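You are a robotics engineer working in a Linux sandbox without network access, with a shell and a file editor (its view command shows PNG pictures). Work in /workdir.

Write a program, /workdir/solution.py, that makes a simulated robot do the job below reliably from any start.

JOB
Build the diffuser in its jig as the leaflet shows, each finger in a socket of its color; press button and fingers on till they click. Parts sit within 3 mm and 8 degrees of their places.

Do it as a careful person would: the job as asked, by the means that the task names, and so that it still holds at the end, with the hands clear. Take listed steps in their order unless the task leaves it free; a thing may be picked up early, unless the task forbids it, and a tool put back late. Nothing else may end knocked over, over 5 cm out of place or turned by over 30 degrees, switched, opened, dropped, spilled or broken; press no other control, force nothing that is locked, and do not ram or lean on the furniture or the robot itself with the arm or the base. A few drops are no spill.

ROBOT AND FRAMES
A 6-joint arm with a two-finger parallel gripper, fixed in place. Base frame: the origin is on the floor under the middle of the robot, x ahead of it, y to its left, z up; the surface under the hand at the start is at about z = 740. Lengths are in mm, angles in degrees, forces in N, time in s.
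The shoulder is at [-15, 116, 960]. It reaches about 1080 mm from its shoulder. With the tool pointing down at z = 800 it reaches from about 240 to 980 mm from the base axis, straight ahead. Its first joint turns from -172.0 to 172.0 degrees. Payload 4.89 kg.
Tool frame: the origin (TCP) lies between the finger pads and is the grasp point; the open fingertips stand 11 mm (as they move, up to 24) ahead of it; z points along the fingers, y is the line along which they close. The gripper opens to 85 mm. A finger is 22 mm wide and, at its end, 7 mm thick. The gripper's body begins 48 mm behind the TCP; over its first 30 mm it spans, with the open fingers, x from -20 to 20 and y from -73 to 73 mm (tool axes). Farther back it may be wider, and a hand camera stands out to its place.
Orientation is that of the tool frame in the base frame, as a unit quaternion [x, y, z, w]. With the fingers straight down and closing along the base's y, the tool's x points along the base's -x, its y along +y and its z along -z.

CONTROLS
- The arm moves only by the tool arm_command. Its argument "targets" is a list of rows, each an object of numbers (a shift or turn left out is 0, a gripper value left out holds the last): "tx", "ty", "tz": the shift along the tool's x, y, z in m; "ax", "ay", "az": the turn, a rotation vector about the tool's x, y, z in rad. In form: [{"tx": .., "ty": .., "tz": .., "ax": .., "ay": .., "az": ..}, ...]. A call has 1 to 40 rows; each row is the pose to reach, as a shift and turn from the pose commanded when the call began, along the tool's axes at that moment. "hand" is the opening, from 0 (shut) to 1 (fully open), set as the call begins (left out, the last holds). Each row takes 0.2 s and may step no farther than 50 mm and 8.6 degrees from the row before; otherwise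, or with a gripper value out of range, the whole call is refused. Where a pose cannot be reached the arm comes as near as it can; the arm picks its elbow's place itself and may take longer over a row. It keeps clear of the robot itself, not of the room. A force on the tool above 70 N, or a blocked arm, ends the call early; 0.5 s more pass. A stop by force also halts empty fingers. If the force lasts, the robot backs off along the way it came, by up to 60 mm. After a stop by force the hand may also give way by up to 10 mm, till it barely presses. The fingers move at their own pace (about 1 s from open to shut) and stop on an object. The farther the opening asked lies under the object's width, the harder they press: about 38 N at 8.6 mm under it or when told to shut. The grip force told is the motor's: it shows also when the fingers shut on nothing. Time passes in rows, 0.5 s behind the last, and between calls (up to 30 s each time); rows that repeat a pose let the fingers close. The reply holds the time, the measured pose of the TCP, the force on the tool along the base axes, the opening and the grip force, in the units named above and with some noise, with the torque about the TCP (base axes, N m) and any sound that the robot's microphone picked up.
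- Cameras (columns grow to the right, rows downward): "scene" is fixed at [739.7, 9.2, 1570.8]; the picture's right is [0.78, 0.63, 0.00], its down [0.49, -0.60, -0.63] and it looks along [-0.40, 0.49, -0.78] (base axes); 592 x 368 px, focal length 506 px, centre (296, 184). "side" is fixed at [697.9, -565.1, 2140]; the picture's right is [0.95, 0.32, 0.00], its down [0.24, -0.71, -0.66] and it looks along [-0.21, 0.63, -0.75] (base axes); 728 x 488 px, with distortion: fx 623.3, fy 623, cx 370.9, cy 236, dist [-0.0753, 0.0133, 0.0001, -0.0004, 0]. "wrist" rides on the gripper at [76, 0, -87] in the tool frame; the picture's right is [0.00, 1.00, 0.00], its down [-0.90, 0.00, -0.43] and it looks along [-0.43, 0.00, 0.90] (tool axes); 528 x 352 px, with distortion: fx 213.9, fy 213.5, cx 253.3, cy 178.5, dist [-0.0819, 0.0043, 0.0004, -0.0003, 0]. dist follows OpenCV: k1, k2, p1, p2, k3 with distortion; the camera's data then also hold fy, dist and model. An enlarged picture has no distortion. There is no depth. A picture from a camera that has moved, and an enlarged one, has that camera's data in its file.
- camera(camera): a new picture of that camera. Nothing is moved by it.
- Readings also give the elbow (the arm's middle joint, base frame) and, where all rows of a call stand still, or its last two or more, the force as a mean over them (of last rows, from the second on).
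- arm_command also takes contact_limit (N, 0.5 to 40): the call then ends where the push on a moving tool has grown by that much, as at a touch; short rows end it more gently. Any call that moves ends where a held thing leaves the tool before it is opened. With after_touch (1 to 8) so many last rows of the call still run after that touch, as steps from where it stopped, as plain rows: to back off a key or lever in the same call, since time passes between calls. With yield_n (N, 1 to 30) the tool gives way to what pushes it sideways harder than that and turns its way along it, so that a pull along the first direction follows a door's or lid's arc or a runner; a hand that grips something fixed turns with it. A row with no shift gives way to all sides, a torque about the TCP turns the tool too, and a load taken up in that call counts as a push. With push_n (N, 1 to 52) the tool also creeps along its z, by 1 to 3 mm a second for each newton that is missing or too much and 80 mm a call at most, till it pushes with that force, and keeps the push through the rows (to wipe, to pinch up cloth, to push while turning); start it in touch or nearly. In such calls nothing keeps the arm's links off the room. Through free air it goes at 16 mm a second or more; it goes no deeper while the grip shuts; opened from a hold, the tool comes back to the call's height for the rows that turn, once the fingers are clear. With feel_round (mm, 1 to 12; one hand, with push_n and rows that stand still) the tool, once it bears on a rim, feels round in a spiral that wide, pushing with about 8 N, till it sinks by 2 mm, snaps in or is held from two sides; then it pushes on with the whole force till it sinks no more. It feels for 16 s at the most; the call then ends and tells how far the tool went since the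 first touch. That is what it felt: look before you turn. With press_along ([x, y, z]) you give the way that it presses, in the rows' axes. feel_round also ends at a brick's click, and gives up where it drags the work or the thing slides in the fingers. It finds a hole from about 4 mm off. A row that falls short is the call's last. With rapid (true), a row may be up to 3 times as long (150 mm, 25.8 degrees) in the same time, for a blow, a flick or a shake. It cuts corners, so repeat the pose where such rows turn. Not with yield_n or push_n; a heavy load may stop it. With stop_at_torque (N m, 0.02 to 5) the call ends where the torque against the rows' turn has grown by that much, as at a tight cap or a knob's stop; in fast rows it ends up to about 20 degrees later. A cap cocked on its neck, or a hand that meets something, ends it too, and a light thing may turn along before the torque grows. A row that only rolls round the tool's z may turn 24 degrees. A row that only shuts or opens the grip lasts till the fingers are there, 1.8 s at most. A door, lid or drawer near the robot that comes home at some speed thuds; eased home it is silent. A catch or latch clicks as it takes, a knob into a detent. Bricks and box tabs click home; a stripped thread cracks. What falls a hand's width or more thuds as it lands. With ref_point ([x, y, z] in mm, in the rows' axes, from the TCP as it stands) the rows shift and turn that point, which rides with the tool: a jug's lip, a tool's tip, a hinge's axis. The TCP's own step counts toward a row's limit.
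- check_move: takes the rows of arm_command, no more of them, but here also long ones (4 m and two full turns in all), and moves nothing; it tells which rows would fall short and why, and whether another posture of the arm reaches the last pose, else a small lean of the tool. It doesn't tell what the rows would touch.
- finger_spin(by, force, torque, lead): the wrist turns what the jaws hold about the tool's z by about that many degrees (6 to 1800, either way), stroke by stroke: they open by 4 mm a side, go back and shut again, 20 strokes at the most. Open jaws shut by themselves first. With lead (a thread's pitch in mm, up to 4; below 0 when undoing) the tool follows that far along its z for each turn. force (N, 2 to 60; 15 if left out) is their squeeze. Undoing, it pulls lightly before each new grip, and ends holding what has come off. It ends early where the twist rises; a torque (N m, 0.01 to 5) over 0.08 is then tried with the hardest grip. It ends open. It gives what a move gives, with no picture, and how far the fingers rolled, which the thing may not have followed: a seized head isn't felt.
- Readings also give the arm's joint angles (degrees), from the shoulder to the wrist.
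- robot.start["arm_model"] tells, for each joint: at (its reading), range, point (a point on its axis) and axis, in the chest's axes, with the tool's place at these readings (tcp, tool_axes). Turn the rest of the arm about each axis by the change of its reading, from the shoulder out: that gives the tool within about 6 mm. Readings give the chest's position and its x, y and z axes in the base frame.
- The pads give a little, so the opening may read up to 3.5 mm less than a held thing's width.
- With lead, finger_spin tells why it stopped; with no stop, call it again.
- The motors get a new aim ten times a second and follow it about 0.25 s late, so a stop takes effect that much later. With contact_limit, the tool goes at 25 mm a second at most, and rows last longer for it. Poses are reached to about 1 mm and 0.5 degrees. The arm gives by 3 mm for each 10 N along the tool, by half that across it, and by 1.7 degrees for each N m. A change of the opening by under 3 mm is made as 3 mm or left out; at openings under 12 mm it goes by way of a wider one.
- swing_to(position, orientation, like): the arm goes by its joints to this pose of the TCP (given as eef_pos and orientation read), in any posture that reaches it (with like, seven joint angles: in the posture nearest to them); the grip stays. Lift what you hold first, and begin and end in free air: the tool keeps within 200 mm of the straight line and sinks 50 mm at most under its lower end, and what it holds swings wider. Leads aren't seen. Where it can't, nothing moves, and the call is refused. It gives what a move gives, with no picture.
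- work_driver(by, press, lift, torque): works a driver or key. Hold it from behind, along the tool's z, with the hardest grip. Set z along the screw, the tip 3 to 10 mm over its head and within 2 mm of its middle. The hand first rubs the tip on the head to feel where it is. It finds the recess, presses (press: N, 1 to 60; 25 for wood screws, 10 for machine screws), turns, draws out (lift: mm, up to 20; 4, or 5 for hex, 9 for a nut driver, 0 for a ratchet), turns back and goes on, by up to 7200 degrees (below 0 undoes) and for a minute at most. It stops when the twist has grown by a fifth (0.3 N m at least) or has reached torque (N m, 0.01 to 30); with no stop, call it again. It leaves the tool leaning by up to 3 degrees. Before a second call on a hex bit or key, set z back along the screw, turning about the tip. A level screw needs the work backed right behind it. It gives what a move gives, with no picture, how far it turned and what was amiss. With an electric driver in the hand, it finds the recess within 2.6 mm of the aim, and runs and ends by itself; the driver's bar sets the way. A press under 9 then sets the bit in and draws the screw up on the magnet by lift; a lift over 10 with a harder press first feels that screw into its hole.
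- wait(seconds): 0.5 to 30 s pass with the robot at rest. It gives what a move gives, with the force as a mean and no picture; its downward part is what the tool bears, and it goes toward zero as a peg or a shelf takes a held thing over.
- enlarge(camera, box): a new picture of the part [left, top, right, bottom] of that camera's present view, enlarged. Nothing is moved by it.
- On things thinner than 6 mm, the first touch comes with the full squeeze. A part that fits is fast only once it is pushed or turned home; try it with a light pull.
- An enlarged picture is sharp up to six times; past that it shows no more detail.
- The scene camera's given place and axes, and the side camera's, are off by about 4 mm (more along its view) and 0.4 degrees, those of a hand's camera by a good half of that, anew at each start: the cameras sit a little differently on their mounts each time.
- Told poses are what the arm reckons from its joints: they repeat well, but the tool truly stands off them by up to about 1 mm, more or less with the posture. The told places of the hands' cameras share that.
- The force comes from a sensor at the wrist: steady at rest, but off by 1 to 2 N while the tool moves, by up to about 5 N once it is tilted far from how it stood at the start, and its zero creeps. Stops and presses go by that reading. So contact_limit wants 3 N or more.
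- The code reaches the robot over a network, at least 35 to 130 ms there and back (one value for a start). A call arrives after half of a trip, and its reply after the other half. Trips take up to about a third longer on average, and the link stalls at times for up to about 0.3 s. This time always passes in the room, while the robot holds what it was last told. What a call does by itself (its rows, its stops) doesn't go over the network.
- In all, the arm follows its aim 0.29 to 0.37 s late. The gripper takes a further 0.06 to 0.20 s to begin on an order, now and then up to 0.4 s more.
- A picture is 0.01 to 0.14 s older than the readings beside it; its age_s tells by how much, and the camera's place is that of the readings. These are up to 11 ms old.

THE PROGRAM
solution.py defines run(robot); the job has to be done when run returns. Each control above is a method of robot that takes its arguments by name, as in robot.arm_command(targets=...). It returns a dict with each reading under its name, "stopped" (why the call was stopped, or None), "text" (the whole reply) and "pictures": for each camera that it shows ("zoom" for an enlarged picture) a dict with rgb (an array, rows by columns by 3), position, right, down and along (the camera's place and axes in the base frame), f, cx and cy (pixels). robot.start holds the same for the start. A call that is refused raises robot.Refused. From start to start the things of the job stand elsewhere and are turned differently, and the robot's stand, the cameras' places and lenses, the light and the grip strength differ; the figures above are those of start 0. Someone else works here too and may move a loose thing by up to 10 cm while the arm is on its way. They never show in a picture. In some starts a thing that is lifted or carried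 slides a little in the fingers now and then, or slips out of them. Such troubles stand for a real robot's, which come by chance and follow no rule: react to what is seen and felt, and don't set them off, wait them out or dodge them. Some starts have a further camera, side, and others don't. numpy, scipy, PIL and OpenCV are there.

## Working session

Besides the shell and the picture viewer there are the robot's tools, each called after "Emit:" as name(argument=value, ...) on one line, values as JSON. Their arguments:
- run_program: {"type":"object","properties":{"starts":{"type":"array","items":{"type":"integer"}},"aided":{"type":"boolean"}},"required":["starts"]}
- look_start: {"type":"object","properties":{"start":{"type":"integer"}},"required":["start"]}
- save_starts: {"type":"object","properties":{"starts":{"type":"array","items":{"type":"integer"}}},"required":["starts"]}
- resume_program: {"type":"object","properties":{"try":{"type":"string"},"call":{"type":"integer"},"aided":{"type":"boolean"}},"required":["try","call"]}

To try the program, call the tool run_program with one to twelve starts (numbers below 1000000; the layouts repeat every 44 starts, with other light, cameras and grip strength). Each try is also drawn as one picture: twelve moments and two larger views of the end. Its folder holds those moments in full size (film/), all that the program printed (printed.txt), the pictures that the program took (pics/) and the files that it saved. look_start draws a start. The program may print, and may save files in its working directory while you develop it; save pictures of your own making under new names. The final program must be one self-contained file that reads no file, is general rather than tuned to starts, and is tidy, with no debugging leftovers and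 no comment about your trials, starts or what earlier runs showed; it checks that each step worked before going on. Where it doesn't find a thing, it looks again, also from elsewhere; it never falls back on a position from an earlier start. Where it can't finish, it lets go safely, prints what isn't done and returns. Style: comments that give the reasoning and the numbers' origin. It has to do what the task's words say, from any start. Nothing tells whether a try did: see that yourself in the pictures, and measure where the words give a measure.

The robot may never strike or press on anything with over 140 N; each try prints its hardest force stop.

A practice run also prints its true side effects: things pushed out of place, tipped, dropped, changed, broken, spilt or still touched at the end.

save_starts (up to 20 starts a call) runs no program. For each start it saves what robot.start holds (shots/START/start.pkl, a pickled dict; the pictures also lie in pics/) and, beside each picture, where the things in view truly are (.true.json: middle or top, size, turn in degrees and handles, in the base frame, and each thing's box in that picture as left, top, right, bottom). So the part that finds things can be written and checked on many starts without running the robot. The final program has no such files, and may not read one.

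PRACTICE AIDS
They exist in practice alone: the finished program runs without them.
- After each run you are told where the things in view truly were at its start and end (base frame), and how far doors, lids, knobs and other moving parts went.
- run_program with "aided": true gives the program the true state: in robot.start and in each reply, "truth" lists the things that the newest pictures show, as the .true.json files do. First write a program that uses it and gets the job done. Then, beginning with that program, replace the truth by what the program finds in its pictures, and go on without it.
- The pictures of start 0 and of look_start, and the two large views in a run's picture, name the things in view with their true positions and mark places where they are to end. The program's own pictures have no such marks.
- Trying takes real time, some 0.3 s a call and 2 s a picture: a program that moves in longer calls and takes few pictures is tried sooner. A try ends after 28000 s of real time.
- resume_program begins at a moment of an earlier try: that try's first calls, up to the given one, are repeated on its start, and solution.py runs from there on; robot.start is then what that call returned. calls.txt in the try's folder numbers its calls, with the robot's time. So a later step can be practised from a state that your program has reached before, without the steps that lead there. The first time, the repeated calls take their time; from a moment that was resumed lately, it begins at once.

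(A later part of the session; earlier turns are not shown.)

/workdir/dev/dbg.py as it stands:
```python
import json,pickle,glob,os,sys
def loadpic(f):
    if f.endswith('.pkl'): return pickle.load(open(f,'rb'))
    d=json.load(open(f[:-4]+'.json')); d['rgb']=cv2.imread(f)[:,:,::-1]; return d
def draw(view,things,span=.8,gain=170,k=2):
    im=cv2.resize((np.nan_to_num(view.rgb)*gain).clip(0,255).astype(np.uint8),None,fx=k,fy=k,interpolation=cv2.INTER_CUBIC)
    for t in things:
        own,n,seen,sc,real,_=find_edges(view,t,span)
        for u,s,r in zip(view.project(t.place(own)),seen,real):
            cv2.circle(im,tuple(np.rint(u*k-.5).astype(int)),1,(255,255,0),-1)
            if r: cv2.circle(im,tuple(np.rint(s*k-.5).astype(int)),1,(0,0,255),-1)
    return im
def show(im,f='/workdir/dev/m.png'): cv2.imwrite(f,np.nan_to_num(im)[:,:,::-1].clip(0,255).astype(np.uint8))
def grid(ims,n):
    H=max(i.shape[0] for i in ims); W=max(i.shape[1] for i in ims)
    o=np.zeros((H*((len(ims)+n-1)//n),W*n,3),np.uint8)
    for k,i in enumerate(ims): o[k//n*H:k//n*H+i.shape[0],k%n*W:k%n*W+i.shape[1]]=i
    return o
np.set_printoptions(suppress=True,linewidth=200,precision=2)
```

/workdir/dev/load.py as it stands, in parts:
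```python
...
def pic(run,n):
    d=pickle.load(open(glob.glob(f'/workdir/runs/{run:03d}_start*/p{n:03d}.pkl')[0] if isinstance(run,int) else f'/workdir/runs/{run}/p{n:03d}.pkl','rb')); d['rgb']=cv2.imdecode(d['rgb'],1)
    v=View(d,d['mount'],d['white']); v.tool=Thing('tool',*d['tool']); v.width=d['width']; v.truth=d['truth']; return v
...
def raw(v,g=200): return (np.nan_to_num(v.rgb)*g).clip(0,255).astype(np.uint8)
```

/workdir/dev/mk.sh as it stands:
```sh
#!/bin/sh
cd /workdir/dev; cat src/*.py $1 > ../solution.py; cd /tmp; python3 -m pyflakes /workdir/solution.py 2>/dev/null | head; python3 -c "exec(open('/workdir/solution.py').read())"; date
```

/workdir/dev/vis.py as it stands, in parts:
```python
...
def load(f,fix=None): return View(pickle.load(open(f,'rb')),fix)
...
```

```bash
cd /workdir/dev; ./lg 017_start51 81 135 190 | grep -v "survey\| \. " | cut -c1-170 | head -30; ./lg 017_start53 116 135 190 | grep -v "survey" | cut -c1-150 | head -30;  cat > /tmp/v.py <<'EOF'
exec(open('/workdir/dev/load.py').read())
ims=[raw(pic('017_start51',n)) for n in (87,89,91,93)]
grid(ims,2) if 'grid' in globals() else None
EOF
grep -n "def grid\|def show\|def draw" -A4 dbg.py; ls ../runs/017_start51 | head -80 | tr '\n' ' '
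```

```text
[ 81 126.0] DROP plate [-65. 4. 131.]
[ 85 131.4] PRINT trying again: the face plate slipped out of the hand
[ 85 131.4] fit_on_post plate
[ 85 131.4] search plate
[ 87 136.5] loose [('button', 14, -247), ('pink', 190, -139), ('teal', -18, -89), ('teal', 61, -99), ('plate', -142, 35), ('pink', 158, 96), ('pink', -12, 126), ('teal', 
[ 89 139.2] loose [('button', 14, -247), ('pink', 190, -139), ('teal', -18, -89), ('teal', 61, -99), ('pink', 158, 96), ('teal', -82, -155), ('plate', -139, 36), ('pink',
[ 90 139.2] track <plate [416.21 716.34 739.97] ax[0. 0. 1.] x-32 m0.16> d [-3.1 0.1 0.1] dax [-0. 0.] true-own [0.8 1.7 0. ] tilt 180 yaw -122.0
[ 90 139.2] search plate
[ 92 143.4] loose [('button', 14, -247), ('pink', 190, -139), ('teal', -18, -89), ('teal', 61, -99), ('pink', 158, 96), ('teal', -82, -155), ('pink', -13, 126), ('teal', 
[ 94 147.0] loose [('button', 14, -247), ('pink', 190, -139), ('teal', -18, -89), ('teal', 61, -99), ('teal', -82, -155), ('teal', -136, 74), ('pink', 158, 96), ('pink', 
[ 96 150.3] loose [('teal', -136, 74), ('pink', 158, 96), ('pink', -11, 127), ('pink', 189, -138), ('teal', 62, -98), ('teal', -80, -154), ('teal', -18, -89), ('button', 
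[ 98 153.8] loose [('teal', -136, 74), ('pink', 158, 96), ('pink', -11, 127), ('pink', 189, -138), ('teal', 62, -98), ('teal', -82, -155), ('teal', -18, -90), ('button', 
[100 157.1] loose [('pink', 158, 96), ('pink', 189, -138), ('teal', 62, -98), ('teal', -82, -155), ('button', 14, -247), ('pink', -12, 125), ('teal', -18, -90)]
[102 160.9] loose [('pink', 158, 96), ('pink', 189, -138), ('teal', 62, -98), ('teal', -82, -155), ('pink', -12, 125), ('teal', -18, -90), ('button', 14, -247)]
[104 163.9] loose [('pink', 158, 96), ('pink', -12, 125), ('pink', 190, -139), ('teal', 61, -98), ('teal', -82, -155), ('teal', -19, -90), ('button', 14, -247)]
[106 167.0] loose [('pink', 158, 96), ('pink', -12, 125), ('pink', 190, -139), ('button', 14, -247), ('teal', 56, -94), ('teal', -81, -155), ('teal', -17, -90)]
[108 172.2] loose [('pink', 158, 96), ('pink', 190, -139), ('button', 14, -247), ('teal', 56, -94), ('teal', -81, -155), ('teal', -17, -90), ('pink', -14, 125)]
[110 175.6] loose [('pink', 190, -139), ('button', 14, -247), ('teal', -81, -155), ('teal', -17, -90), ('pink', 157, 96), ('pink', -13, 126), ('teal', 62, -99)]
[112 178.8] loose [('button', 14, -247), ('teal', -81, -155), ('teal', -17, -90), ('pink', -13, 126), ('pink', 190, -139), ('pink', 158, 96), ('teal', 62, -98)]
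[114 182.1] loose [('button', 14, -247), ('teal', -81, -155), ('teal', -17, -90), ('pink', -13, 126), ('pink', 158, 96), ('teal', 62, -98), ('pink', 191, -138)]
[116 185.7] loose [('button', 14, -247), ('pink', -13, 126), ('pink', 189, -139), ('pink', 157, 95), ('teal', 62, -98), ('teal', -83, -156), ('teal', -18, -90), ('teal', 
[118 189.8] loose [('button', 14, -247), ('teal', -18, -90), ('teal', -123, 13), ('pink', 190, -139), ('pink', 158, 96), ('pink', -12, 126), ('teal', 61, -99), ('teal', -
[120 196.6] loose [('button', 14, -247), ('pink', 190, -139), ('pink', 158, 96), ('teal', 61, -99), ('pink', -13, 125), ('teal', -81, -155), ('teal', -24, -92)]
[122 200.7] loose [('button', 14, -247), ('pink', 190, -139), ('pink', 158, 96), ('pink', -13, 125), ('plate', -144, 43), ('teal', 61, -99), ('teal', -82, -155), ('teal',
[124 203.5] loose [('button', 14, -247), ('pink', 190, -139), ('pink', 158, 96), ('pink', -13, 125), ('teal', 61, -99), ('teal', -82, -155), ('teal', -18, -90)]
[124 203.5] search plate
[126 206.7] loose [('button', 14, -247), ('pink', 190, -139), ('pink', 158, 96), ('teal', 61, -99), ('teal', -82, -155), ('teal', -18, -90), ('pink', -14, 125), ('teal', 
[128 210.2] loose [('button', 14, -247), ('pink', 190, -139), ('teal', 61, -99), ('teal', -82, -155), ('teal', -18, -90), ('teal', -115, 3), ('teal', -136, 74), ('pink', 
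[130 213.5] loose [('teal', -115, 3), ('teal', -136, 74), ('pink', 158, 96), ('pink', -14, 126), ('pink', 189, -138), ('teal', 61, -98), ('teal', -81, -155), ('teal', -18
[132 217.0] loose [('teal', -115, 3), ('teal', -136, 74), ('pink', 158, 96), ('pink', -14, 126), ('pink', 189, -138), ('teal', 63, -99), ('teal', -80, -155), ('teal', -16
[116 193.1] DROP button [ -0. -1. 142.]
[117 193.1] . {'hand': 0.32} [449.9, 688.8, 910.7] F [0.4, 0.5, 0.9] w 27.7 0.0 []
[118 194.9] . {'hand': 0.0} [449.9, 688.8, 910.7] F [0.4, 0.1, 1.0] w 0.0 35.2 []
[119 196.3] . {'hand': 0.25} [449.9, 688.7, 910.7] F [0.4, 0.1, 0.7] w 22.1 0.0 []
[120 199.2] PRINT trying again: the centre button slipped out of the hand
[120 199.2] fit_on_post button
[120 199.2] search button
[122 201.3] track <bowl [456.29 696.5 739.67] ax[-0. -0. 1.] x-45 m1.00> d [0.1 0.3 0.1] dax [ 0. -0.] true-own [-0.3 0.5 0.3] tilt 0 yaw -45.0
[122 201.3] track <plate [456.2 696.97 819.19] ax[0. 0. 1.] x-137 m1.00> d [-0.3 0.1 0.6] dax [-0. 0.] true-own [-0.2 0. -0.2] tilt 0 yaw -48.0
[122 201.3] loose [('pink', 143, -243), ('pink', -112, -165), ('teal', 112, -175), ('pink', 261, -42), ('teal', 122, 55), ('teal', 88, 99)]
[122 201.3] track <button [456.71 697.17 841.08] ax[0. 0. 1.] x-135 m0.82> d [-0.8 -0.2 0. ] dax [-0. -0.] true-own [-0.7 -0.2 1.2] tilt 0 yaw 131.0
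[124 202.7] track <bowl [456.27 696.55 739.66] ax[-0. -0. 1.] x-45 m1.00> d [-0. 0. 0.1] dax [ 0. -0.] true-own [-0.3 0.5 0.3] tilt 0 yaw -45.0
[124 202.7] track <plate [456.18 697.02 819.17] ax[0. 0. 1.] x-137 m1.00> d [-0. -0.1 0.6] dax [-0. 0.] true-own [-0.2 -0. -0.2] tilt 0 yaw -48.0
[124 202.7] loose [('pink', 143, -243), ('pink', -112, -165), ('teal', 112, -175), ('pink', 261, -42), ('teal', 122, 55), ('teal', 88, 99)]
[124 202.7] track <button [456.68 697.21 841.08] ax[0. 0. 1.] x-135 m0.82> d [-0.8 -0.2 0. ] dax [-0. -0.] true-own [-0.7 -0.2 1.2] tilt 0 yaw 131.0
[125 202.7] track <button [456.71 697.33 841.09] ax[0. 0. 1.] x-135 m0.68> d [-0.1 -0.1 0. ] dax [-0. 0.] true-own [-0.7 -0.3 1.2] tilt 0 yaw 131.0
[125 202.7] press_home <button [456.27 696.55 841.07] ax[0. 0. 1.] x-135 m0.00>
[126 202.7] . {'hand': 0.0} [485.1, 734.2, 932.6] F [0.8, -0.5, 0.0] w 0.0 35.5 []
[127 207.0] touch_down P([456.27 696.55 882.29] 270 0.0) 896.2889429566673
[129 208.6] . {'contact_limit': 5.0} [456.5, 696.5, 883.7] F [0.1, -0.2, 1.8] w 0.0 33.9 ['stopped in row 10']
[130 211.2] . {} [456.5, 696.5, 883.5] F [-0.3, -0.6, 6.1] w 0.0 33.8 []
[131 212.6] . {} [456.4, 696.5, 882.5] F [-0.8, -0.8, 8.6] w 0.0 34.3 ['heard: snap']
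[132 214.0] . {} [456.3, 696.4, 882.6] F [-0.2, 0.1, 1.2] w 0.0 35.1 []
[135 218.8] track <bowl [456.24 696.39 739.64] ax[ 0. -0. 1.] x-45 m1.00> d [ 0.1 -0.1 0.1] dax [ 0. -0.] true-own [-0.2 0.6 0.4] tilt 0 yaw -45.0
[135 218.8] track <plate [455.94 696.93 819.03] ax[0. 0. 1.] x-137 m1.00> d [ 0.2 -0.1 0.5] dax [-0. -0.] true-own [ 0.1 0.1 -0. ] tilt 0 yaw -48.0
[135 218.8] loose [('pink', 143, -243), ('pink', -112, -165), ('teal', 112, -175), ('pink', 261, -42), ('teal', 122, 55), ('teal', 88, 99)]
[135 218.8] track <button [456.17 696.77 841.07] ax[ 0. -0. 1.] x-135 m0.80> d [-0.1 -0.2 -0. ] dax [0. 0.] true-own [-0.2 0.2 0.2] tilt 0 yaw 131.0
[135 218.8] PRINT centre button fitted
[135 218.8] fit_finger pink
5:def draw(view,things,span=.8,gain=170,k=2):
6-    im=cv2.resize((np.nan_to_num(view.rgb)*gain).clip(0,255).astype(np.uint8),None,fx=k,fy=k,interpolation=cv2.INTER_CUBIC)
7-    for t in things:
8-        own,n,seen,sc,real,_=find_edges(view,t,span)
9-        for u,s,r in zip(view.project(t.place(own)),seen,real):
--
13:def show(im,f='/workdir/dev/m.png'): cv2.imwrite(f,np.nan_to_num(im)[:,:,::-1].clip(0,255).astype(np.uint8))
14:def grid(ims,n):
15-    H=max(i.shape[0] for i in ims); W=max(i.shape[1] for i in ims)
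16-    o=np.zeros((H*((len(ims)+n-1)//n),W*n,3),np.uint8)
17-    for k,i in enumerate(ims): o[k//n*H:k//n*H+i.shape[0],k%n*W:k%n*W+i.shape[1]]=i
18-    return o
calls.txt film film.png log.txt p002.pkl p004.pkl p006.pkl p008.pkl p010.pkl p012.pkl p014.pkl p016.pkl p018.pkl p020.pkl p022.pkl p024.pkl p026.pkl p028.pkl p030.pkl p032.pkl p034.pkl p035.pkl p038.pkl p048.pkl p050.pkl p051.pkl p054.pkl p062.pkl p068.pkl p070.pkl p071.pkl p074.pkl p087.pkl p089.pkl p090.pkl p092.pkl p094.pkl p096.pkl p098.pkl p100.pkl p1000.pkl p1002.pkl p1004.pkl p1006.pkl p1008.pkl p1010.pkl p1012.pkl p1014.pkl p1016.pkl p1018.pkl p102.pkl p1020.pkl p1022.pkl p1024.pkl p1026.pkl p1028.pkl p1030.pkl p1032.pkl p1034.pkl p1036.pkl p1038.pkl p104.pkl p1040.pkl p1042.pkl p1044.pkl p1046.pkl p1048.pkl p1050.pkl p1052.pkl p1054.pkl p1056.pkl p1058.pkl p106.pkl p1060.pkl p1062.pkl p1064.pkl p1066.pkl p1068.pkl p1070.pkl p1072.pkl 
```

```bash
cd /workdir/runs; for d in 0*; do [ -f $d/printed.txt ] && n=$(grep -c "slipped" $d/printed.txt) && m=$(grep -c "^[0-9]* DROP" $d/printed.txt); [ "$n" != "$m" ] && echo $d $n $m; done; cd ../dev; ./lg 017_start53 380 400 190 | grep -v "survey\|loose" | cut -c1-190; ls ../runs | wc -l
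```

```text
003_start7 0
004_start7 0
005_start7 0
006_start7 0
007_start7 0
008_start7 0
009_start11 0
009_start2 0
010_start0 0
011_start0 1 0
012_start3 2 0
012_start4 1 0
012_start6 1 0
012_start8 1 0
014_start3 1 0
014_start6 1 0
015_start63 1 0
016_start46 7 6
017_start53 4 3
[380 662.1] . {'contact_limit': 5.0} [516.6, 520.2, 775.7] F [0.3, -0.1, 0.3] w 13.5 43.6 ['stopped in row 10']
[380 664.7] let_go 45
[381 664.7] . {'hand': 0.24} [516.6, 520.2, 775.7] F [-0.1, -0.3, -0.6] w 20.5 0.0 []
[385 671.0] track <teal [509.94 502.06 751.57] ax[0. 0. 1.] x-0 m1.00> d [ 0.4 -0.2 0. ] dax [0. 0.] true-own [ 0.1 -0.1 0.1] tilt 0 yaw 80.0
[385 671.0] grip G(P([509.94 502.06 778.66] 220 0.0) open 25 way [ 0. 0. 36.])
[385 671.0] pick <teal [509.94 502.06 751.57] ax[0. 0. 1.] x-0 m1.00>
[386 671.0] . {'hand': 0.29} [522.8, 538.1, 899.9] F [0.6, -0.2, -0.6] w 25.7 0.0 []
[388 675.6] track <teal [510.01 502.18 751.58] ax[0. 0. 1.] x0 m1.00> d [0.1 0.1 0. ] dax [0. 0.] true-own [-0. -0.2 0.1] tilt 0 yaw 80.0
[389 675.6] . {'contact_limit': 5.0} [509.8, 501.7, 778.1] F [0.2, -0.1, 0.1] w 25.7 0.0 []
[390 678.2] . {'hand': 0.0} [509.8, 501.7, 778.1] F [0.4, -0.1, 0.1] w 13.9 43.6 []
[391 681.6] plug_in
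[392 681.6] . {} [501.9, 684.7, 932.0] F [-0.1, -0.6, -0.2] w 0.0 35.8 ['heard: thud', 'stopped in row 8: the held thing left the tool; the commanded pose is now the measured one']
[393 683.9] . {'hand': 0.16} [501.9, 684.6, 932.0] F [0.1, -0.6, 0.5] w 13.9 0.0 []
[394 686.9] PRINT trying again: the short finger slipped out of the hand
[394 686.9] fit_finger teal
[394 686.9] search teal
[396 688.6] track <bowl [455.52 696.19 739.68] ax[-0. 0. 1.] x-45 m0.88> d [-0.4 0.2 0.1] dax [-0. -0.] true-own [ 0.5 -0.2 0.3] tilt 0 yaw -41.0
[396 688.6] track <plate [455.63 695.58 818.81] ax[-0. 0. 1.] x-133 m1.00> d [-0. -0.1 0.2] dax [-0. -0.] true-own [ 0.4 -0.6 0.2] tilt 0 yaw -44.0
41
```

```bash
cd /workdir/runs; for d in 011_start0 012_start3 012_start4 012_start6 012_start8 014_start3 014_start6 015_start63; do echo == $d; grep -h -B3 "left the tool" $d/log.txt | grep -v centred | sed 's/  */ /g' | cut -c1-150; done; cd ../dev;  ./lg 017_start53 396 412 190 | grep -v "survey\|track <bowl\|track <plate" | cut -c1-190; grep -h "touch_down\|see_in" ../runs/01[4567]*/log.txt | wc -l
```

```text
== 011_start0
[241 389.9] . {'hand': 0.0} [508.5, 362.3, 779.0] F [0.3, -0.4, 0.5] w 13.9 38.2 []
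[242 393.2] plug_in 1
[243 393.2] . {} [482.5, 461.9, 889.8] F [-0.2, -0.3, 0.1] w 0.0 30.3 ['heard: thud', 'stopped in row 9: the held thing left the tool; the commanded p
== 012_start3
[297 463.5] . {'hand': 0.0} [473.5, 399.4, 780.2] F [2.0, -3.7, 1.4] w 14.1 26.0 []
[298 466.9] plug_in 1
[299 466.9] . {} [462.9, 459.4, 881.7] F [0.1, 0.0, -0.2] w 0.0 21.5 ['stopped in row 7: the held thing left the tool; the commanded pose is now the m
--
[378 608.0] . {'hand': 0.0} [508.1, 363.3, 779.3] F [1.6, -3.1, 1.2] w 14.1 25.4 []
[379 611.2] plug_in 3
[380 611.2] . {} [494.9, 507.3, 907.2] F [0.1, 0.9, 0.2] w 0.0 21.3 ['heard: thud', 'stopped in row 9: the held thing left the tool; the commanded pos
== 012_start4
[117 176.8] . {'hand': 0.0} [546.6, 465.6, 778.6] F [-2.1, 2.7, 0.5] w 13.9 32.0 []
[118 180.2] plug_in 0
[119 180.2] . {} [549.0, 485.0, 867.3] F [-0.4, -0.4, -0.1] w 0.0 25.3 ['stopped in row 4: the held thing left the tool; the commanded pose is now the
== 012_start6
[354 557.3] . {'hand': 0.0} [438.6, 433.5, 778.6] F [0.1, 0.0, 0.2] w 14.0 22.2 []
[355 560.6] plug_in 5
[356 560.6] . {} [432.4, 618.2, 932.7] F [0.5, 0.4, -0.3] w 0.0 18.0 ['heard: thud', 'stopped in row 8: the held thing left the tool; the commanded po
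== 012_start8
[275 436.7] . {'contact_limit': 26.0} [536.9, 520.7, 851.7] F [0.6, -1.1, 5.8] w 13.7 29.5 ['stopped in row 11']
[277 442.0] PRINT trying again: the short finger did not go in
[277 442.0] stand_in_rack
[278 442.0] . {} [578.1, 360.1, 799.8] F [0.0, -0.6, 0.4] w 0.0 19.8 ['stopped in row 18: the held thing left the tool; the commanded pose is now the 
[278 446.6] PRINT trying again: the short finger slipped out of the hand
[278 446.6] fit_finger 1
[279 446.6] . {} [569.9, 385.4, 867.0] F [-0.3, -1.0, -1.2] w 0.0 23.9 ['stopped in row 3: the held thing left the tool; the commanded pose is now the
== 014_start3
[ 61 87.6] . {'contact_limit': 5.0} [357.3, 697.2, 775.4] F [-0.1, 0.4, 0.1] w 34.8 0.1 []
[ 62 89.6] . {'hand': 0.0} [357.3, 697.2, 775.4] F [0.0, -0.1, 0.2] w 23.1 25.5 []
[ 63 90.9] . {} [357.0, 697.8, 800.7] F [-0.1, 0.0, -0.9] w 0.0 16.6 ['stopped in row 5: the held thing left the tool; the commanded pose is now the m
== 014_start6
[ 88 137.9] . {'contact_limit': 5.0} [251.2, 687.1, 765.4] F [-0.5, 0.8, 1.5] w 25.2 0.0 []
[ 90 141.1] . {'hand': 0.0} [250.9, 688.0, 765.4] F [-0.6, 0.8, 1.5] w 13.7 21.5 []
[ 91 142.4] . {} [251.2, 687.2, 793.1] F [0.2, 1.0, 1.0] w 0.0 16.7 ['stopped in row 5: the held thing left the tool; the commanded pose is now the me
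== 015_start63
[205 362.2] . {'contact_limit': 5.0} [414.7, 463.7, 766.1] F [0.3, -0.8, 0.5] w 49.5 0.1 []
[206 364.2] . {'hand': 0.0} [411.1, 467.1, 767.1] F [-10.3, 8.6, 2.6] w 25.4 24.5 []
[207 365.7] . {} [414.7, 463.4, 794.4] F [0.9, -0.7, -0.3] w 0.0 19.5 ['stopped in row 5: the held thing left the tool; the commanded pose is now the 
[396 688.6] loose []
[398 694.0] loose [('teal', 74, -3)]
[400 697.3] loose [('teal', 74, -3)]
[401 697.3] track <teal [507.68 642.55 747.57] ax[-0. 0. 1.] x-0 m0.92> d [1.2 0.7 0. ] dax [-0. 0.] true-own [ 0.3 -0.6 0.1] tilt 0 yaw 34.0
[401 697.3] grip G(P([512.76 634.46 777.05] 302 -24.0) open 25 way [ 13. -21. 36.])
[401 697.3] pick <teal [507.68 642.55 747.57] ax[-0. 0. 1.] x-0 m0.92>
[402 697.3] . {'hand': 0.29} [485.2, 673.3, 899.5] F [0.0, -0.4, 0.2] w 24.8 0.2 []
[404 703.8] track <teal [507.36 642.74 747.6 ] ax[-0. 0. 1.] x-0 m1.00> d [-0.3 0.2 0. ] dax [-0. 0.] true-own [ 0.6 -0.7 0.1] tilt 0 yaw 34.0
[405 703.8] . {'contact_limit': 5.0} [512.8, 633.8, 777.0] F [0.8, -0.7, 0.1] w 24.8 0.1 []
[407 707.7] . {'hand': 0.0} [513.1, 634.7, 777.2] F [0.5, -1.2, -0.1] w 13.9 43.9 []
[408 711.3] stand_in_rack
[410 713.6] track <teal [509.28 502.3 790.21] ax[-0. 0.01 1. ] x122 m1.00> d [-0. -0. 0.4] dax [ 0.01 -0. ] true-own [-0.2 -0.4 0.4] tilt 1 yaw 34.0
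[410 713.6] track <teal [509.28 502.3 790.22] ax[-0. 0.01 1. ] x122 m0.97> d [-0. 0. 0.4] dax [ 0.01 -0. ] true-own [-0.2 -0.4 0.4] tilt 1 yaw 34.0
[410 713.6] touch_down P([514.58 494.19 781.2 ] 302 -24.0) 797.1959597710589
[412 715.6] . {'contact_limit': 5.0} [514.5, 494.2, 781.3] F [0.9, -1.2, 0.5] w 13.9 43.7 ['stopped in row 11']
[412 718.5] let_go 45
274
```

```bash
cd /workdir/dev; (cat wrap.py; echo "DROP_KINDS, DROP_MAX, DROP_P = FINGERS, 6, 0.25"; cat drop.py) > w2.py; ./mk.sh w2.py
```

```text
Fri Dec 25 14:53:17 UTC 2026
```

Emit:
run_program(starts=[54,55,56,58,59,60], aided=true)

```text
start 54: the program ran to its end; ended at 1140 s after 660 calls; force stops 0; side effects: none; picture: runs/018_start54/film.png
truly, at the start (base frame, mm): air baffle middle [325.0, 404.0, 752.0], turned 4.0 degrees; face plate middle [383.0, 775.0, 751.0], turned -42.0 degrees; center button middle [310.0, 613.0, 749.0], turned 81.0 degrees; long finger middle [596.0, 396.0, 747.0], turned -44.0 degrees; long finger middle [625.0, 648.0, 747.0], turned 34.0 degrees; long finger middle [573.0, 591.0, 747.0], turned 150.0 degrees; short finger middle [513.0, 734.0, 747.0], turned 179.0 degrees; short finger middle [286.0, 704.0, 747.0], turned 25.0 degrees; short finger middle [679.0, 506.0, 747.0], turned -122.0 degrees
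truly, at the end (base frame, mm): air baffle middle [456.0, 626.0, 809.0], turned 7.0 degrees; face plate middle [456.0, 626.0, 830.0], turned -45.0 degrees; center button middle [457.0, 626.0, 850.0], turned 73.0 degrees; long finger middle [428.0, 598.0, 842.0], turned 65.0 degrees; long finger middle [495.0, 616.0, 842.0], turned 100.0 degrees; long finger middle [446.0, 665.0, 842.0], turned 91.0 degrees; short finger middle [418.0, 636.0, 836.0], turned -20.0 degrees; short finger middle [467.0, 587.0, 836.0], turned -101.0 degrees; short finger middle [485.0, 654.0, 836.0], turned 69.0 degrees; diffuser bowl middle [457.0, 625.0, 796.0], turned -43.0 degrees; red gift box lid flap middle [450.0, 293.0, 741.0], turned to -0.0 degrees (shut 90.0, open 0.0); lamp lens middle [179.0, 722.0, 753.0], turned -45.0 degrees; medium roller middle [229.0, 773.0, 771.0], turned -45.0 degrees; red gift box lid middle [510.0, 232.0, 741.0], turned to -0.0 degrees (shut 90.0, open 0.0); red gift box right lid wing middle [584.0, 311.0, 741.0], turned to 0.0 degrees (shut 90.0, open 0.0); heat dial middle [135.0, 766.0, 748.0], turned -5.0 degrees
truly, parts that move: red gift box right lid wing turns from 90 (shut) to 0 (open) degrees: 0 at the start, 0 to 0 on the way, 0 at the end; red gift box lid flap turns from 90 (shut) to 0 (open) degrees: -0 at the start, -0 to -0 on the way, -0 at the end; red gift box right back ear turns from 90 (shut) to 0 (open) degrees: 0 at the start, 0 to 0 on the way, 0 at the end; red gift box lid turns from 90 (shut) to 0 (open) degrees: -0 at the start, -0 to -0 on the way, -0 at the end; red gift box back wall turns from 90 (shut) to 0 (open) degrees: -0 at the start, -0 to -0 on the way, -0 at the end; red gift box left lid wing turns from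 90 (shut) to 0 (open) degrees: 0 at the start, 0 to 0 on the way, 0 at the end; red gift box right side turns from 90 (shut) to 0 (open) degrees: -0 at the start, -0 to -0 on the way, -0 at the end
119 DROP pink [  62. -157.   37.] tilt 58
123 trying again: the long finger slipped out of the hand
137 DROP pink [ 174. -100.   50.] tilt 0
141 trying again: the long finger slipped out of the hand
252 DROP pink [ 59.   7. 150.] tilt 0
256 trying again: the long finger slipped out of the hand
303 DROP pink [136. -64.  89.] tilt 0
307 trying again: the long finger slipped out of the hand
322 DROP pink [ 37.  23. 146.] tilt 0
326 trying again: the long finger slipped out of the hand
378 DROP pink [ 37.  23. 146.] tilt 0
382 trying again: the long finger slipped out of the hand

start 55: the program ran to its end; ended at 1457 s after 811 calls; force stops 0; side effects: none; picture: runs/018_start55/film.png
truly, at the start (base frame, mm): air baffle middle [170.0, 630.0, 752.0], turned 11.0 degrees; face plate middle [324.0, 840.0, 751.0], turned -41.0 degrees; center button middle [574.0, 557.0, 749.0], turned -122.0 degrees; long finger middle [286.0, 631.0, 747.0], turned -100.0 degrees; long finger middle [338.0, 651.0, 747.0], turned -92.0 degrees; long finger middle [560.0, 692.0, 747.0], turned 163.0 degrees; short finger middle [638.0, 629.0, 747.0], turned 6.0 degrees; short finger middle [487.0, 816.0, 747.0], turned 142.0 degrees; short finger middle [235.0, 740.0, 747.0], turned 21.0 degrees; red gift box lid flap middle [414.0, 399.0, 741.0], turned to -0.0 degrees (shut 90.0, open 0.0); red gift box lid middle [475.0, 338.0, 741.0], turned to -0.0 degrees (shut 90.0, open 0.0); red gift box left lid wing middle [396.0, 264.0, 741.0], turned to 0.0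 degrees (shut 90.0, open 0.0); red gift box right lid wing middle [549.0, 417.0, 741.0], turned to 0.0 degrees (shut 90.0, open 0.0); red gift box back wall middle [538.0, 275.0, 741.0], turned to -0.0 degrees (shut 90.0, open 0.0); red gift box left back ear middle [455.0, 188.0, 741.0], turned to 0.0 degrees (shut 90.0, open 0.0); red gift box right back ear middle [625.0, 358.0, 741.0], turned to 0.0 degrees (shut 90.0, open 0.0)
truly, at the end (base frame, mm): air baffle middle [421.0, 732.0, 809.0], turned -5.0 degrees; face plate middle [420.0, 732.0, 830.0], turned -45.0 degrees; center button middle [420.0, 732.0, 850.0], turned -105.0 degrees; long finger middle [392.0, 704.0, 842.0], turned 158.0 degrees; long finger middle [459.0, 722.0, 842.0], turned -119.0 degrees; long finger middle [410.0, 771.0, 842.0], turned -15.0 degrees; short finger middle [324.0, 1058.0, 747.0], turned -158.0 degrees; short finger middle [431.0, 694.0, 836.0], turned 93.0 degrees; short finger middle [449.0, 761.0, 836.0], turned 83.0 degrees; diffuser bowl middle [420.0, 732.0, 796.0], turned -44.0 degrees; red gift box lid flap middle [414.0, 399.0, 741.0], turned to -0.0 degrees (shut 90.0, open 0.0); lamp lens middle [143.0, 828.0, 753.0], turned -45.0 degrees; medium roller middle [194.0, 879.0, 771.0], turned -45.0 degrees; red gift box lid middle [475.0, 338.0, 741.0], turned to -0.0 degrees (shut 90.0, open 0.0); red gift box right lid wing middle [549.0, 417.0, 741.0], turned to 0.0 degrees (shut 90.0, open 0.0); red gift box left lid wing middle [396.0, 264.0, 741.0], turned to 0.0 degrees (shut 90.0, open 0.0)
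truly, parts that move: red gift box lid flap turns from 90 (shut) to 0 (open) degrees: -0 at the start, -0 to -0 on the way, -0 at the end; red gift box lid turns from 90 (shut) to 0 (open) degrees: -0 at the start, -0 to -0 on the way, -0 at the end; red gift box left lid wing turns from 90 (shut) to 0 (open) degrees: 0 at the start, 0 to 0 on the way, 0 at the end; red gift box right lid wing turns from 90 (shut) to 0 (open) degrees: 0 at the start, 0 to 0 on the way, 0 at the end; red gift box back wall turns from 90 (shut) to 0 (open) degrees: -0 at the start, -0 to -0 on the way, -0 at the end; red gift box left back ear turns from 90 (shut) to 0 (open) degrees: 0 at the start, 0 to 0 on the way, 0 at the end; red gift box right back ear turns from 90 (shut) to 0 (open) degrees: 0 at the start, 0 to 0 on the way, 0 at the end; red gift box right side turns from 90 (shut) to 0 (open) degrees: -0 at the start, -0 to -0 on the way, -0 at the end
136 DROP pink [ -13. -152.   41.] tilt 95
140 trying again: the long finger slipped out of the hand
204 DROP pink [   7. -203.   41.] tilt 95
208 trying again: the long finger slipped out of the hand
220 DROP pink [  54. -165.   38.] tilt 71
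224 trying again: the long finger slipped out of the hand
292 DROP teal [   9. -194.   39.] tilt 83
296 trying again: the short finger slipped out of the hand
323 DROP teal [-40.  23. 165.] tilt 0
327 trying again: the short finger slipped out of the hand
504 trying again: no short finger was found
538 trying again: no short finger was found
572 trying again: no short finger was found
606 trying again: no short finger was found
640 trying again: no short finger was found
674 trying again: no short finger was found
708 trying again: no short finger was found
742 trying again: no short finger was found
776 trying again: no short finger was found
810 trying again: no short finger was found
810 Stopped: a step failed ten times. Not fitted: short finger.

start 56: the program ran to its end; ended at 1094 s after 668 calls; force stops 0; side effects: none; picture: runs/018_start56/film.png
truly, at the start (base frame, mm): air baffle middle [303.0, 749.0, 752.0], turned -106.0 degrees; face plate middle [421.0, 792.0, 751.0], turned -40.0 degrees; center button middle [450.0, 506.0, 749.0], turned 92.0 degrees; long finger middle [706.0, 482.0, 747.0], turned 0.0 degrees; long finger middle [473.0, 452.0, 747.0], turned 130.0 degrees; long finger middle [409.0, 594.0, 747.0], turned -147.0 degrees; short finger middle [375.0, 534.0, 747.0], turned 50.0 degrees; short finger middle [267.0, 658.0, 747.0], turned 60.0 degrees; short finger middle [323.0, 650.0, 747.0], turned -56.0 degrees
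truly, at the end (base frame, mm): air baffle middle [491.0, 661.0, 809.0], turned -164.0 degrees; face plate middle [491.0, 661.0, 830.0], turned -44.0 degrees; center button middle [491.0, 661.0, 850.0], turned 128.0 degrees; long finger middle [530.0, 651.0, 842.0], turned -107.0 degrees; long finger middle [480.0, 700.0, 842.0], turned -102.0 degrees; long finger middle [464.0, 632.0, 842.0], turned 26.0 degrees; short finger middle [453.0, 671.0, 836.0], turned 40.0 degrees; short finger middle [519.0, 690.0, 836.0], turned 91.0 degrees; short finger middle [502.0, 623.0, 836.0], turned -152.0 degrees; diffuser bowl middle [491.0, 661.0, 796.0], turned -44.0 degrees; red gift box lid flap middle [485.0, 328.0, 741.0], turned to -0.0 degrees (shut 90.0, open 0.0); lamp lens middle [214.0, 758.0, 753.0], turned -45.0 degrees; medium roller middle [265.0, 809.0, 771.0], turned -45.0 degrees; red gift box lid middle [545.0, 268.0, 741.0], turned to -0.0 degrees (shut 90.0, open 0.0); red gift box right lid wing middle [620.0, 346.0, 741.0], turned to 0.0 degrees (shut 90.0, open 0.0); red gift box left lid wing middle [467.0, 193.0, 741.0], turned to 0.0 degrees (shut 90.0, open 0.0)
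truly, parts that move: red gift box right lid wing turns from 90 (shut) to 0 (open) degrees: 0 at the start, 0 to 0 on the way, 0 at the end; red gift box lid flap turns from 90 (shut) to 0 (open) degrees: -0 at the start, -0 to -0 on the way, -0 at the end; red gift box right back ear turns from 90 (shut) to 0 (open) degrees: 0 at the start, 0 to 0 on the way, 0 at the end; red gift box lid turns from 90 (shut) to 0 (open) degrees: -0 at the start, -0 to -0 on the way, -0 at the end; red gift box back wall turns from 90 (shut) to 0 (open) degrees: -0 at the start, -0 to -0 on the way, -0 at the end; red gift box left lid wing turns from 90 (shut) to 0 (open) degrees: 0 at the start, 0 to 0 on the way, 0 at the end; red gift box right side turns from 90 (shut) to 0 (open) degrees: -0 at the start, -0 to -0 on the way, -0 at the end
110 DROP pink [ 23.  28. 152.] tilt 0
114 trying again: the long finger slipped out of the hand
130 DROP pink [  1.  17. 161.] tilt 0
134 trying again: the long finger slipped out of the hand
230 trying again: the long finger slipped out of the hand
242 DROP pink [ 42.  24. 166.] tilt 0
246 trying again: the long finger slipped out of the hand
289 DROP pink [ 41.  23. 166.] tilt 0
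293 trying again: the long finger slipped out of the hand
321 trying again: the long finger slipped out of the hand
347 trying again: the long finger slipped out of the hand
377 DROP pink [ 40.  23. 166.] tilt 0
381 trying again: the long finger slipped out of the hand
395 DROP pink [ 41.  23. 146.] tilt 0
399 trying again: the long finger slipped out of the hand

start 58: the program ran to its end; ended at 1593 s after 921 calls; force stops 0; side effects: none; picture: runs/018_start58/film.png
truly, at the start (base frame, mm): air baffle middle [208.0, 632.0, 752.0], turned -53.0 degrees; face plate middle [390.0, 825.0, 751.0], turned -134.0 degrees; center button middle [385.0, 626.0, 749.0], turned 11.0 degrees; long finger middle [582.0, 673.0, 747.0], turned 90.0 degrees; long finger middle [659.0, 655.0, 747.0], turned 133.0 degrees; long finger middle [260.0, 763.0, 747.0], turned -140.0 degrees; short finger middle [545.0, 536.0, 760.0], turned -86.0 degrees; short finger middle [565.0, 730.0, 747.0], turned 21.0 degrees; short finger middle [415.0, 544.0, 747.0], turned -73.0 degrees; red gift box left lid wing middle [432.0, 229.0, 741.0], turned to 0.0 degrees (shut 90.0, open 0.0); red gift box lid flap middle [450.0, 363.0, 741.0], turned to -0.0 degrees (shut 90.0, open 0.0); red gift box lid middle [510.0, 303.0, 741.0], turned to -0.0 degrees (shut 90.0, open 0.0); red gift box left back ear middle [491.0, 153.0, 741.0], turned to 0.0 degrees (shut 90.0, open 0.0); red gift box back wall middle [574.0, 239.0, 741.0], turned to -0.0 degrees (shut 90.0, open 0.0)
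truly, at the end (base frame, mm): air baffle middle [457.0, 697.0, 809.0], turned -66.0 degrees; face plate middle [457.0, 697.0, 830.0], turned -164.0 degrees; center button middle [456.0, 697.0, 850.0], turned 9.0 degrees; long finger middle [446.0, 735.0, 842.0], turned 32.0 degrees; long finger middle [429.0, 668.0, 842.0], turned -50.0 degrees; long finger middle [496.0, 688.0, 842.0], turned -111.0 degrees; short finger middle [468.0, 659.0, 836.0], turned -20.0 degrees; short finger middle [294.0, 591.0, 747.0], turned -163.0 degrees; short finger middle [484.0, 726.0, 836.0], turned 159.0 degrees; diffuser bowl middle [456.0, 697.0, 796.0], turned -45.0 degrees; red gift box lid flap middle [450.0, 363.0, 741.0], turned to -0.0 degrees (shut 90.0, open 0.0); lamp lens middle [179.0, 793.0, 753.0], turned -45.0 degrees; medium roller middle [229.0, 844.0, 771.0], turned -45.0 degrees; red gift box lid middle [510.0, 303.0, 741.0], turned to -0.0 degrees (shut 90.0, open 0.0); red gift box right lid wing middle [584.0, 382.0, 741.0], turned to 0.0 degrees (shut 90.0, open 0.0); red gift box left lid wing middle [432.0, 229.0, 741.0], turned to 0.0 degrees (shut 90.0, open 0.0)
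truly, parts that move: red gift box left lid wing turns from 90 (shut) to 0 (open) degrees: 0 at the start, 0 to 0 on the way, 0 at the end; red gift box lid flap turns from 90 (shut) to 0 (open) degrees: -0 at the start, -0 to -0 on the way, -0 at the end; red gift box lid turns from 90 (shut) to 0 (open) degrees: -0 at the start, -0 to -0 on the way, -0 at the end; red gift box left back ear turns from 90 (shut) to 0 (open) degrees: 0 at the start, 0 to 0 on the way, 0 at the end; red gift box back wall turns from 90 (shut) to 0 (open) degrees: -0 at the start, -0 to -0 on the way, -0 at the end; red gift box right lid wing turns from 90 (shut) to 0 (open) degrees: 0 at the start, 0 to 0 on the way, 0 at the end; red gift box right back ear turns from 90 (shut) to 0 (open) degrees: 0 at the start, 0 to 0 on the way, 0 at the end; red gift box right side turns from 90 (shut) to 0 (open) degrees: -0 at the start, -0 to -0 on the way, -0 at the end
198 DROP pink [  99. -124.   41.] tilt 22
202 trying again: the long finger slipped out of the hand
295 DROP teal [  0.  40. 125.] tilt 0
299 trying again: the short finger slipped out of the hand
380 trying again: the short finger did not go in
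396 DROP teal [ 133. -123.   44.] tilt 90
400 trying again: the short finger slipped out of the hand
496 trying again: the short finger did not go in
540 DROP teal [150. -79. 103.] tilt 0
544 trying again: the short finger slipped out of the hand
659 trying again: the short finger did not go in
749 trying again: the short finger did not go in
806 trying again: the short finger did not go in
896 trying again: the short finger did not go in
916 DROP teal [  -7. -206.   41.] tilt 90
920 trying again: the short finger slipped out of the hand
920 Stopped: a step failed ten times. Not fitted: short finger, short finger.

start 59: the program ran to its end; ended at 922 s after 553 calls; force stops 0; side effects: none; picture: runs/018_start59/film.png
truly, at the start (base frame, mm): air baffle middle [429.0, 729.0, 752.0], turned 51.0 degrees; face plate middle [284.0, 752.0, 751.0], turned -145.0 degrees; center button middle [269.0, 598.0, 749.0], turned 106.0 degrees; long finger middle [542.0, 616.0, 747.0], turned -16.0 degrees; long finger middle [558.0, 568.0, 747.0], turned -167.0 degrees; long finger middle [196.0, 561.0, 747.0], turned 92.0 degrees; short finger middle [553.0, 481.0, 747.0], turned 2.0 degrees; short finger middle [342.0, 388.0, 747.0], turned 106.0 degrees; short finger middle [251.0, 524.0, 747.0], turned 51.0 degrees; red gift box right back ear middle [590.0, 252.0, 741.0], turned to 0.0 degrees (shut 90.0, open 0.0); red gift box right side middle [655.0, 186.0, 741.0], turned to -0.0 degrees (shut 90.0, open 0.0); folding brush middle [624.0, 342.0, 750.0], turned -42.0 degrees; red gift box right lid wing middle [514.0, 311.0, 741.0], turned to 0.0 degrees (shut 90.0, open 0.0); red gift box back wall middle [503.0, 169.0, 741.0],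 turned to -0.0 degrees (shut 90.0, open 0.0); red gift box middle [570.0, 101.0, 741.0], turned 45.0 degrees; red gift box lid middle [439.0, 232.0, 741.0], turned to -0.0 degrees (shut 90.0, open 0.0)
truly, at the end (base frame, mm): air baffle middle [386.0, 626.0, 809.0], turned 53.0 degrees; face plate middle [386.0, 626.0, 830.0], turned -165.0 degrees; center button middle [386.0, 626.0, 850.0], turned 117.0 degrees; long finger middle [424.0, 615.0, 842.0], turned 95.0 degrees; long finger middle [376.0, 665.0, 842.0], turned 36.0 degrees; long finger middle [357.0, 598.0, 842.0], turned 45.0 degrees; short finger middle [347.0, 637.0, 836.0], turned 14.0 degrees; short finger middle [396.0, 587.0, 836.0], turned 89.0 degrees; short finger middle [414.0, 654.0, 836.0], turned 69.0 degrees; diffuser bowl middle [386.0, 626.0, 796.0], turned -41.0 degrees; red gift box lid flap middle [379.0, 293.0, 741.0], turned to -0.0 degrees (shut 90.0, open 0.0); lamp lens middle [108.0, 722.0, 753.0], turned -45.0 degrees; medium roller middle [159.0, 773.0, 771.0], turned -45.0 degrees; red gift box lid middle [439.0, 232.0, 741.0], turned to -0.0 degrees (shut 90.0, open 0.0); red gift box right lid wing middle [514.0, 311.0, 741.0], turned to 0.0 degrees (shut 90.0, open 0.0); red gift box left lid wing middle [361.0, 158.0, 741.0], turned to 0.0 degrees (shut 90.0, open 0.0)
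truly, parts that move: red gift box right back ear turns from 90 (shut) to 0 (open) degrees: 0 at the start, 0 to 0 on the way, 0 at the end; red gift box right side turns from 90 (shut) to 0 (open) degrees: -0 at the start, -0 to -0 on the way, -0 at the end; red gift box right lid wing turns from 90 (shut) to 0 (open) degrees: 0 at the start, 0 to 0 on the way, 0 at the end; red gift box back wall turns from 90 (shut) to 0 (open) degrees: -0 at the start, -0 to -0 on the way, -0 at the end; red gift box lid turns from 90 (shut) to 0 (open) degrees: -0 at the start, -0 to -0 on the way, -0 at the end; red gift box lid flap turns from 90 (shut) to 0 (open) degrees: -0 at the start, -0 to -0 on the way, -0 at the end; red gift box left lid wing turns from 90 (shut) to 0 (open) degrees: 0 at the start, 0 to 0 on the way, 0 at the end; red gift box left back ear turns from 90 (shut) to 0 (open) degrees: 0 at the start, 0 to 0 on the way, 0 at the end
36 trying again: the air baffle is no longer where it was
126 DROP pink [ 89. -26. 112.] tilt 0
130 trying again: the long finger slipped out of the hand
142 DROP pink [ -78. -188.   42.] tilt 95
146 trying again: the long finger slipped out of the hand
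180 trying again: the long finger slipped out of the hand
194 DROP pink [ -1. -40. 153.] tilt 0
198 trying again: the long finger slipped out of the hand
339 DROP teal [192. -54.  38.] tilt 37
343 trying again: the short finger slipped out of the hand
358 DROP teal [ 167. -125.   42.] tilt 22
362 trying again: the short finger slipped out of the hand
378 DROP teal [ -11. -292.   42.] tilt 90
382 trying again: the short finger slipped out of the hand

start 60: the program ran to its end; ended at 894 s after 549 calls; force stops 0; side effects: none; picture: runs/018_start60/film.png
truly, at the start (base frame, mm): air baffle middle [312.0, 535.0, 752.0], turned -144.0 degrees; face plate middle [425.0, 727.0, 751.0], turned -43.0 degrees; center button middle [303.0, 609.0, 749.0], turned -155.0 degrees; long finger middle [257.0, 582.0, 747.0], turned 111.0 degrees; long finger middle [484.0, 351.0, 747.0], turned 176.0 degrees; long finger middle [599.0, 639.0, 747.0], turned -152.0 degrees; short finger middle [548.0, 696.0, 747.0], turned -29.0 degrees; short finger middle [412.0, 540.0, 747.0], turned 45.0 degrees; short finger middle [624.0, 605.0, 747.0], turned -143.0 degrees; red gift box lid flap middle [485.0, 257.0, 741.0], turned to -0.0 degrees (shut 90.0, open 0.0)
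truly, at the end (base frame, mm): air baffle middle [492.0, 590.0, 809.0], turned -155.0 degrees; face plate middle [492.0, 590.0, 830.0], turned -44.0 degrees; center button middle [492.0, 590.0, 850.0], turned -168.0 degrees; long finger middle [481.0, 629.0, 842.0], turned 147.0 degrees; long finger middle [464.0, 562.0, 842.0], turned 19.0 degrees; long finger middle [530.0, 581.0, 842.0], turned 119.0 degrees; short finger middle [519.0, 619.0, 836.0], turned 147.0 degrees; short finger middle [453.0, 600.0, 836.0], turned 35.0 degrees; short finger middle [502.0, 552.0, 836.0], turned 101.0 degrees; diffuser bowl middle [492.0, 590.0, 796.0], turned -44.0 degrees; red gift box lid flap middle [485.0, 257.0, 741.0], turned to -0.0 degrees (shut 90.0, open 0.0); lamp lens middle [214.0, 687.0, 753.0], turned -45.0 degrees; medium roller middle [265.0, 738.0, 771.0], turned -45.0 degrees; red gift box lid middle [545.0, 197.0, 741.0], turned to -0.0 degrees (shut 90.0, open 0.0); red gift box right lid wing middle [620.0, 276.0, 741.0], turned to 0.0 degrees (shut 90.0, open 0.0); red gift box left lid wing middle [467.0, 123.0, 741.0], turned to 0.0 degrees (shut 90.0, open 0.0)
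truly, parts that move: red gift box lid flap turns from 90 (shut) to 0 (open) degrees: -0 at the start, -0 to -0 on the way, -0 at the end; red gift box right lid wing turns from 90 (shut) to 0 (open) degrees: 0 at the start, 0 to 0 on the way, 0 at the end; red gift box right back ear turns from 90 (shut) to 0 (open) degrees: 0 at the start, 0 to 0 on the way, 0 at the end; red gift box lid turns from 90 (shut) to 0 (open) degrees: -0 at the start, -0 to -0 on the way, -0 at the end; red gift box back wall turns from 90 (shut) to 0 (open) degrees: -0 at the start, -0 to -0 on the way, -0 at the end; red gift box left lid wing turns from 90 (shut) to 0 (open) degrees: 0 at the start, 0 to 0 on the way, 0 at the end
171 DROP pink [ 37.  23. 145.] tilt 1
175 trying again: the long finger slipped out of the hand
216 DROP pink [  31. -188.   38.] tilt 79
220 trying again: the long finger slipped out of the hand
233 DROP pink [ 140. -122.   41.] tilt 24
237 trying again: the long finger slipped out of the hand
304 DROP pink [ 175. -100.   93.] tilt 0
308 trying again: the long finger slipped out of the hand
430 DROP teal [-42. 113. 130.] tilt 90
434 trying again: the short finger slipped out of the hand
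465 DROP teal [  2.  39. 125.] tilt 0
469 trying again: the short finger slipped out of the hand
```

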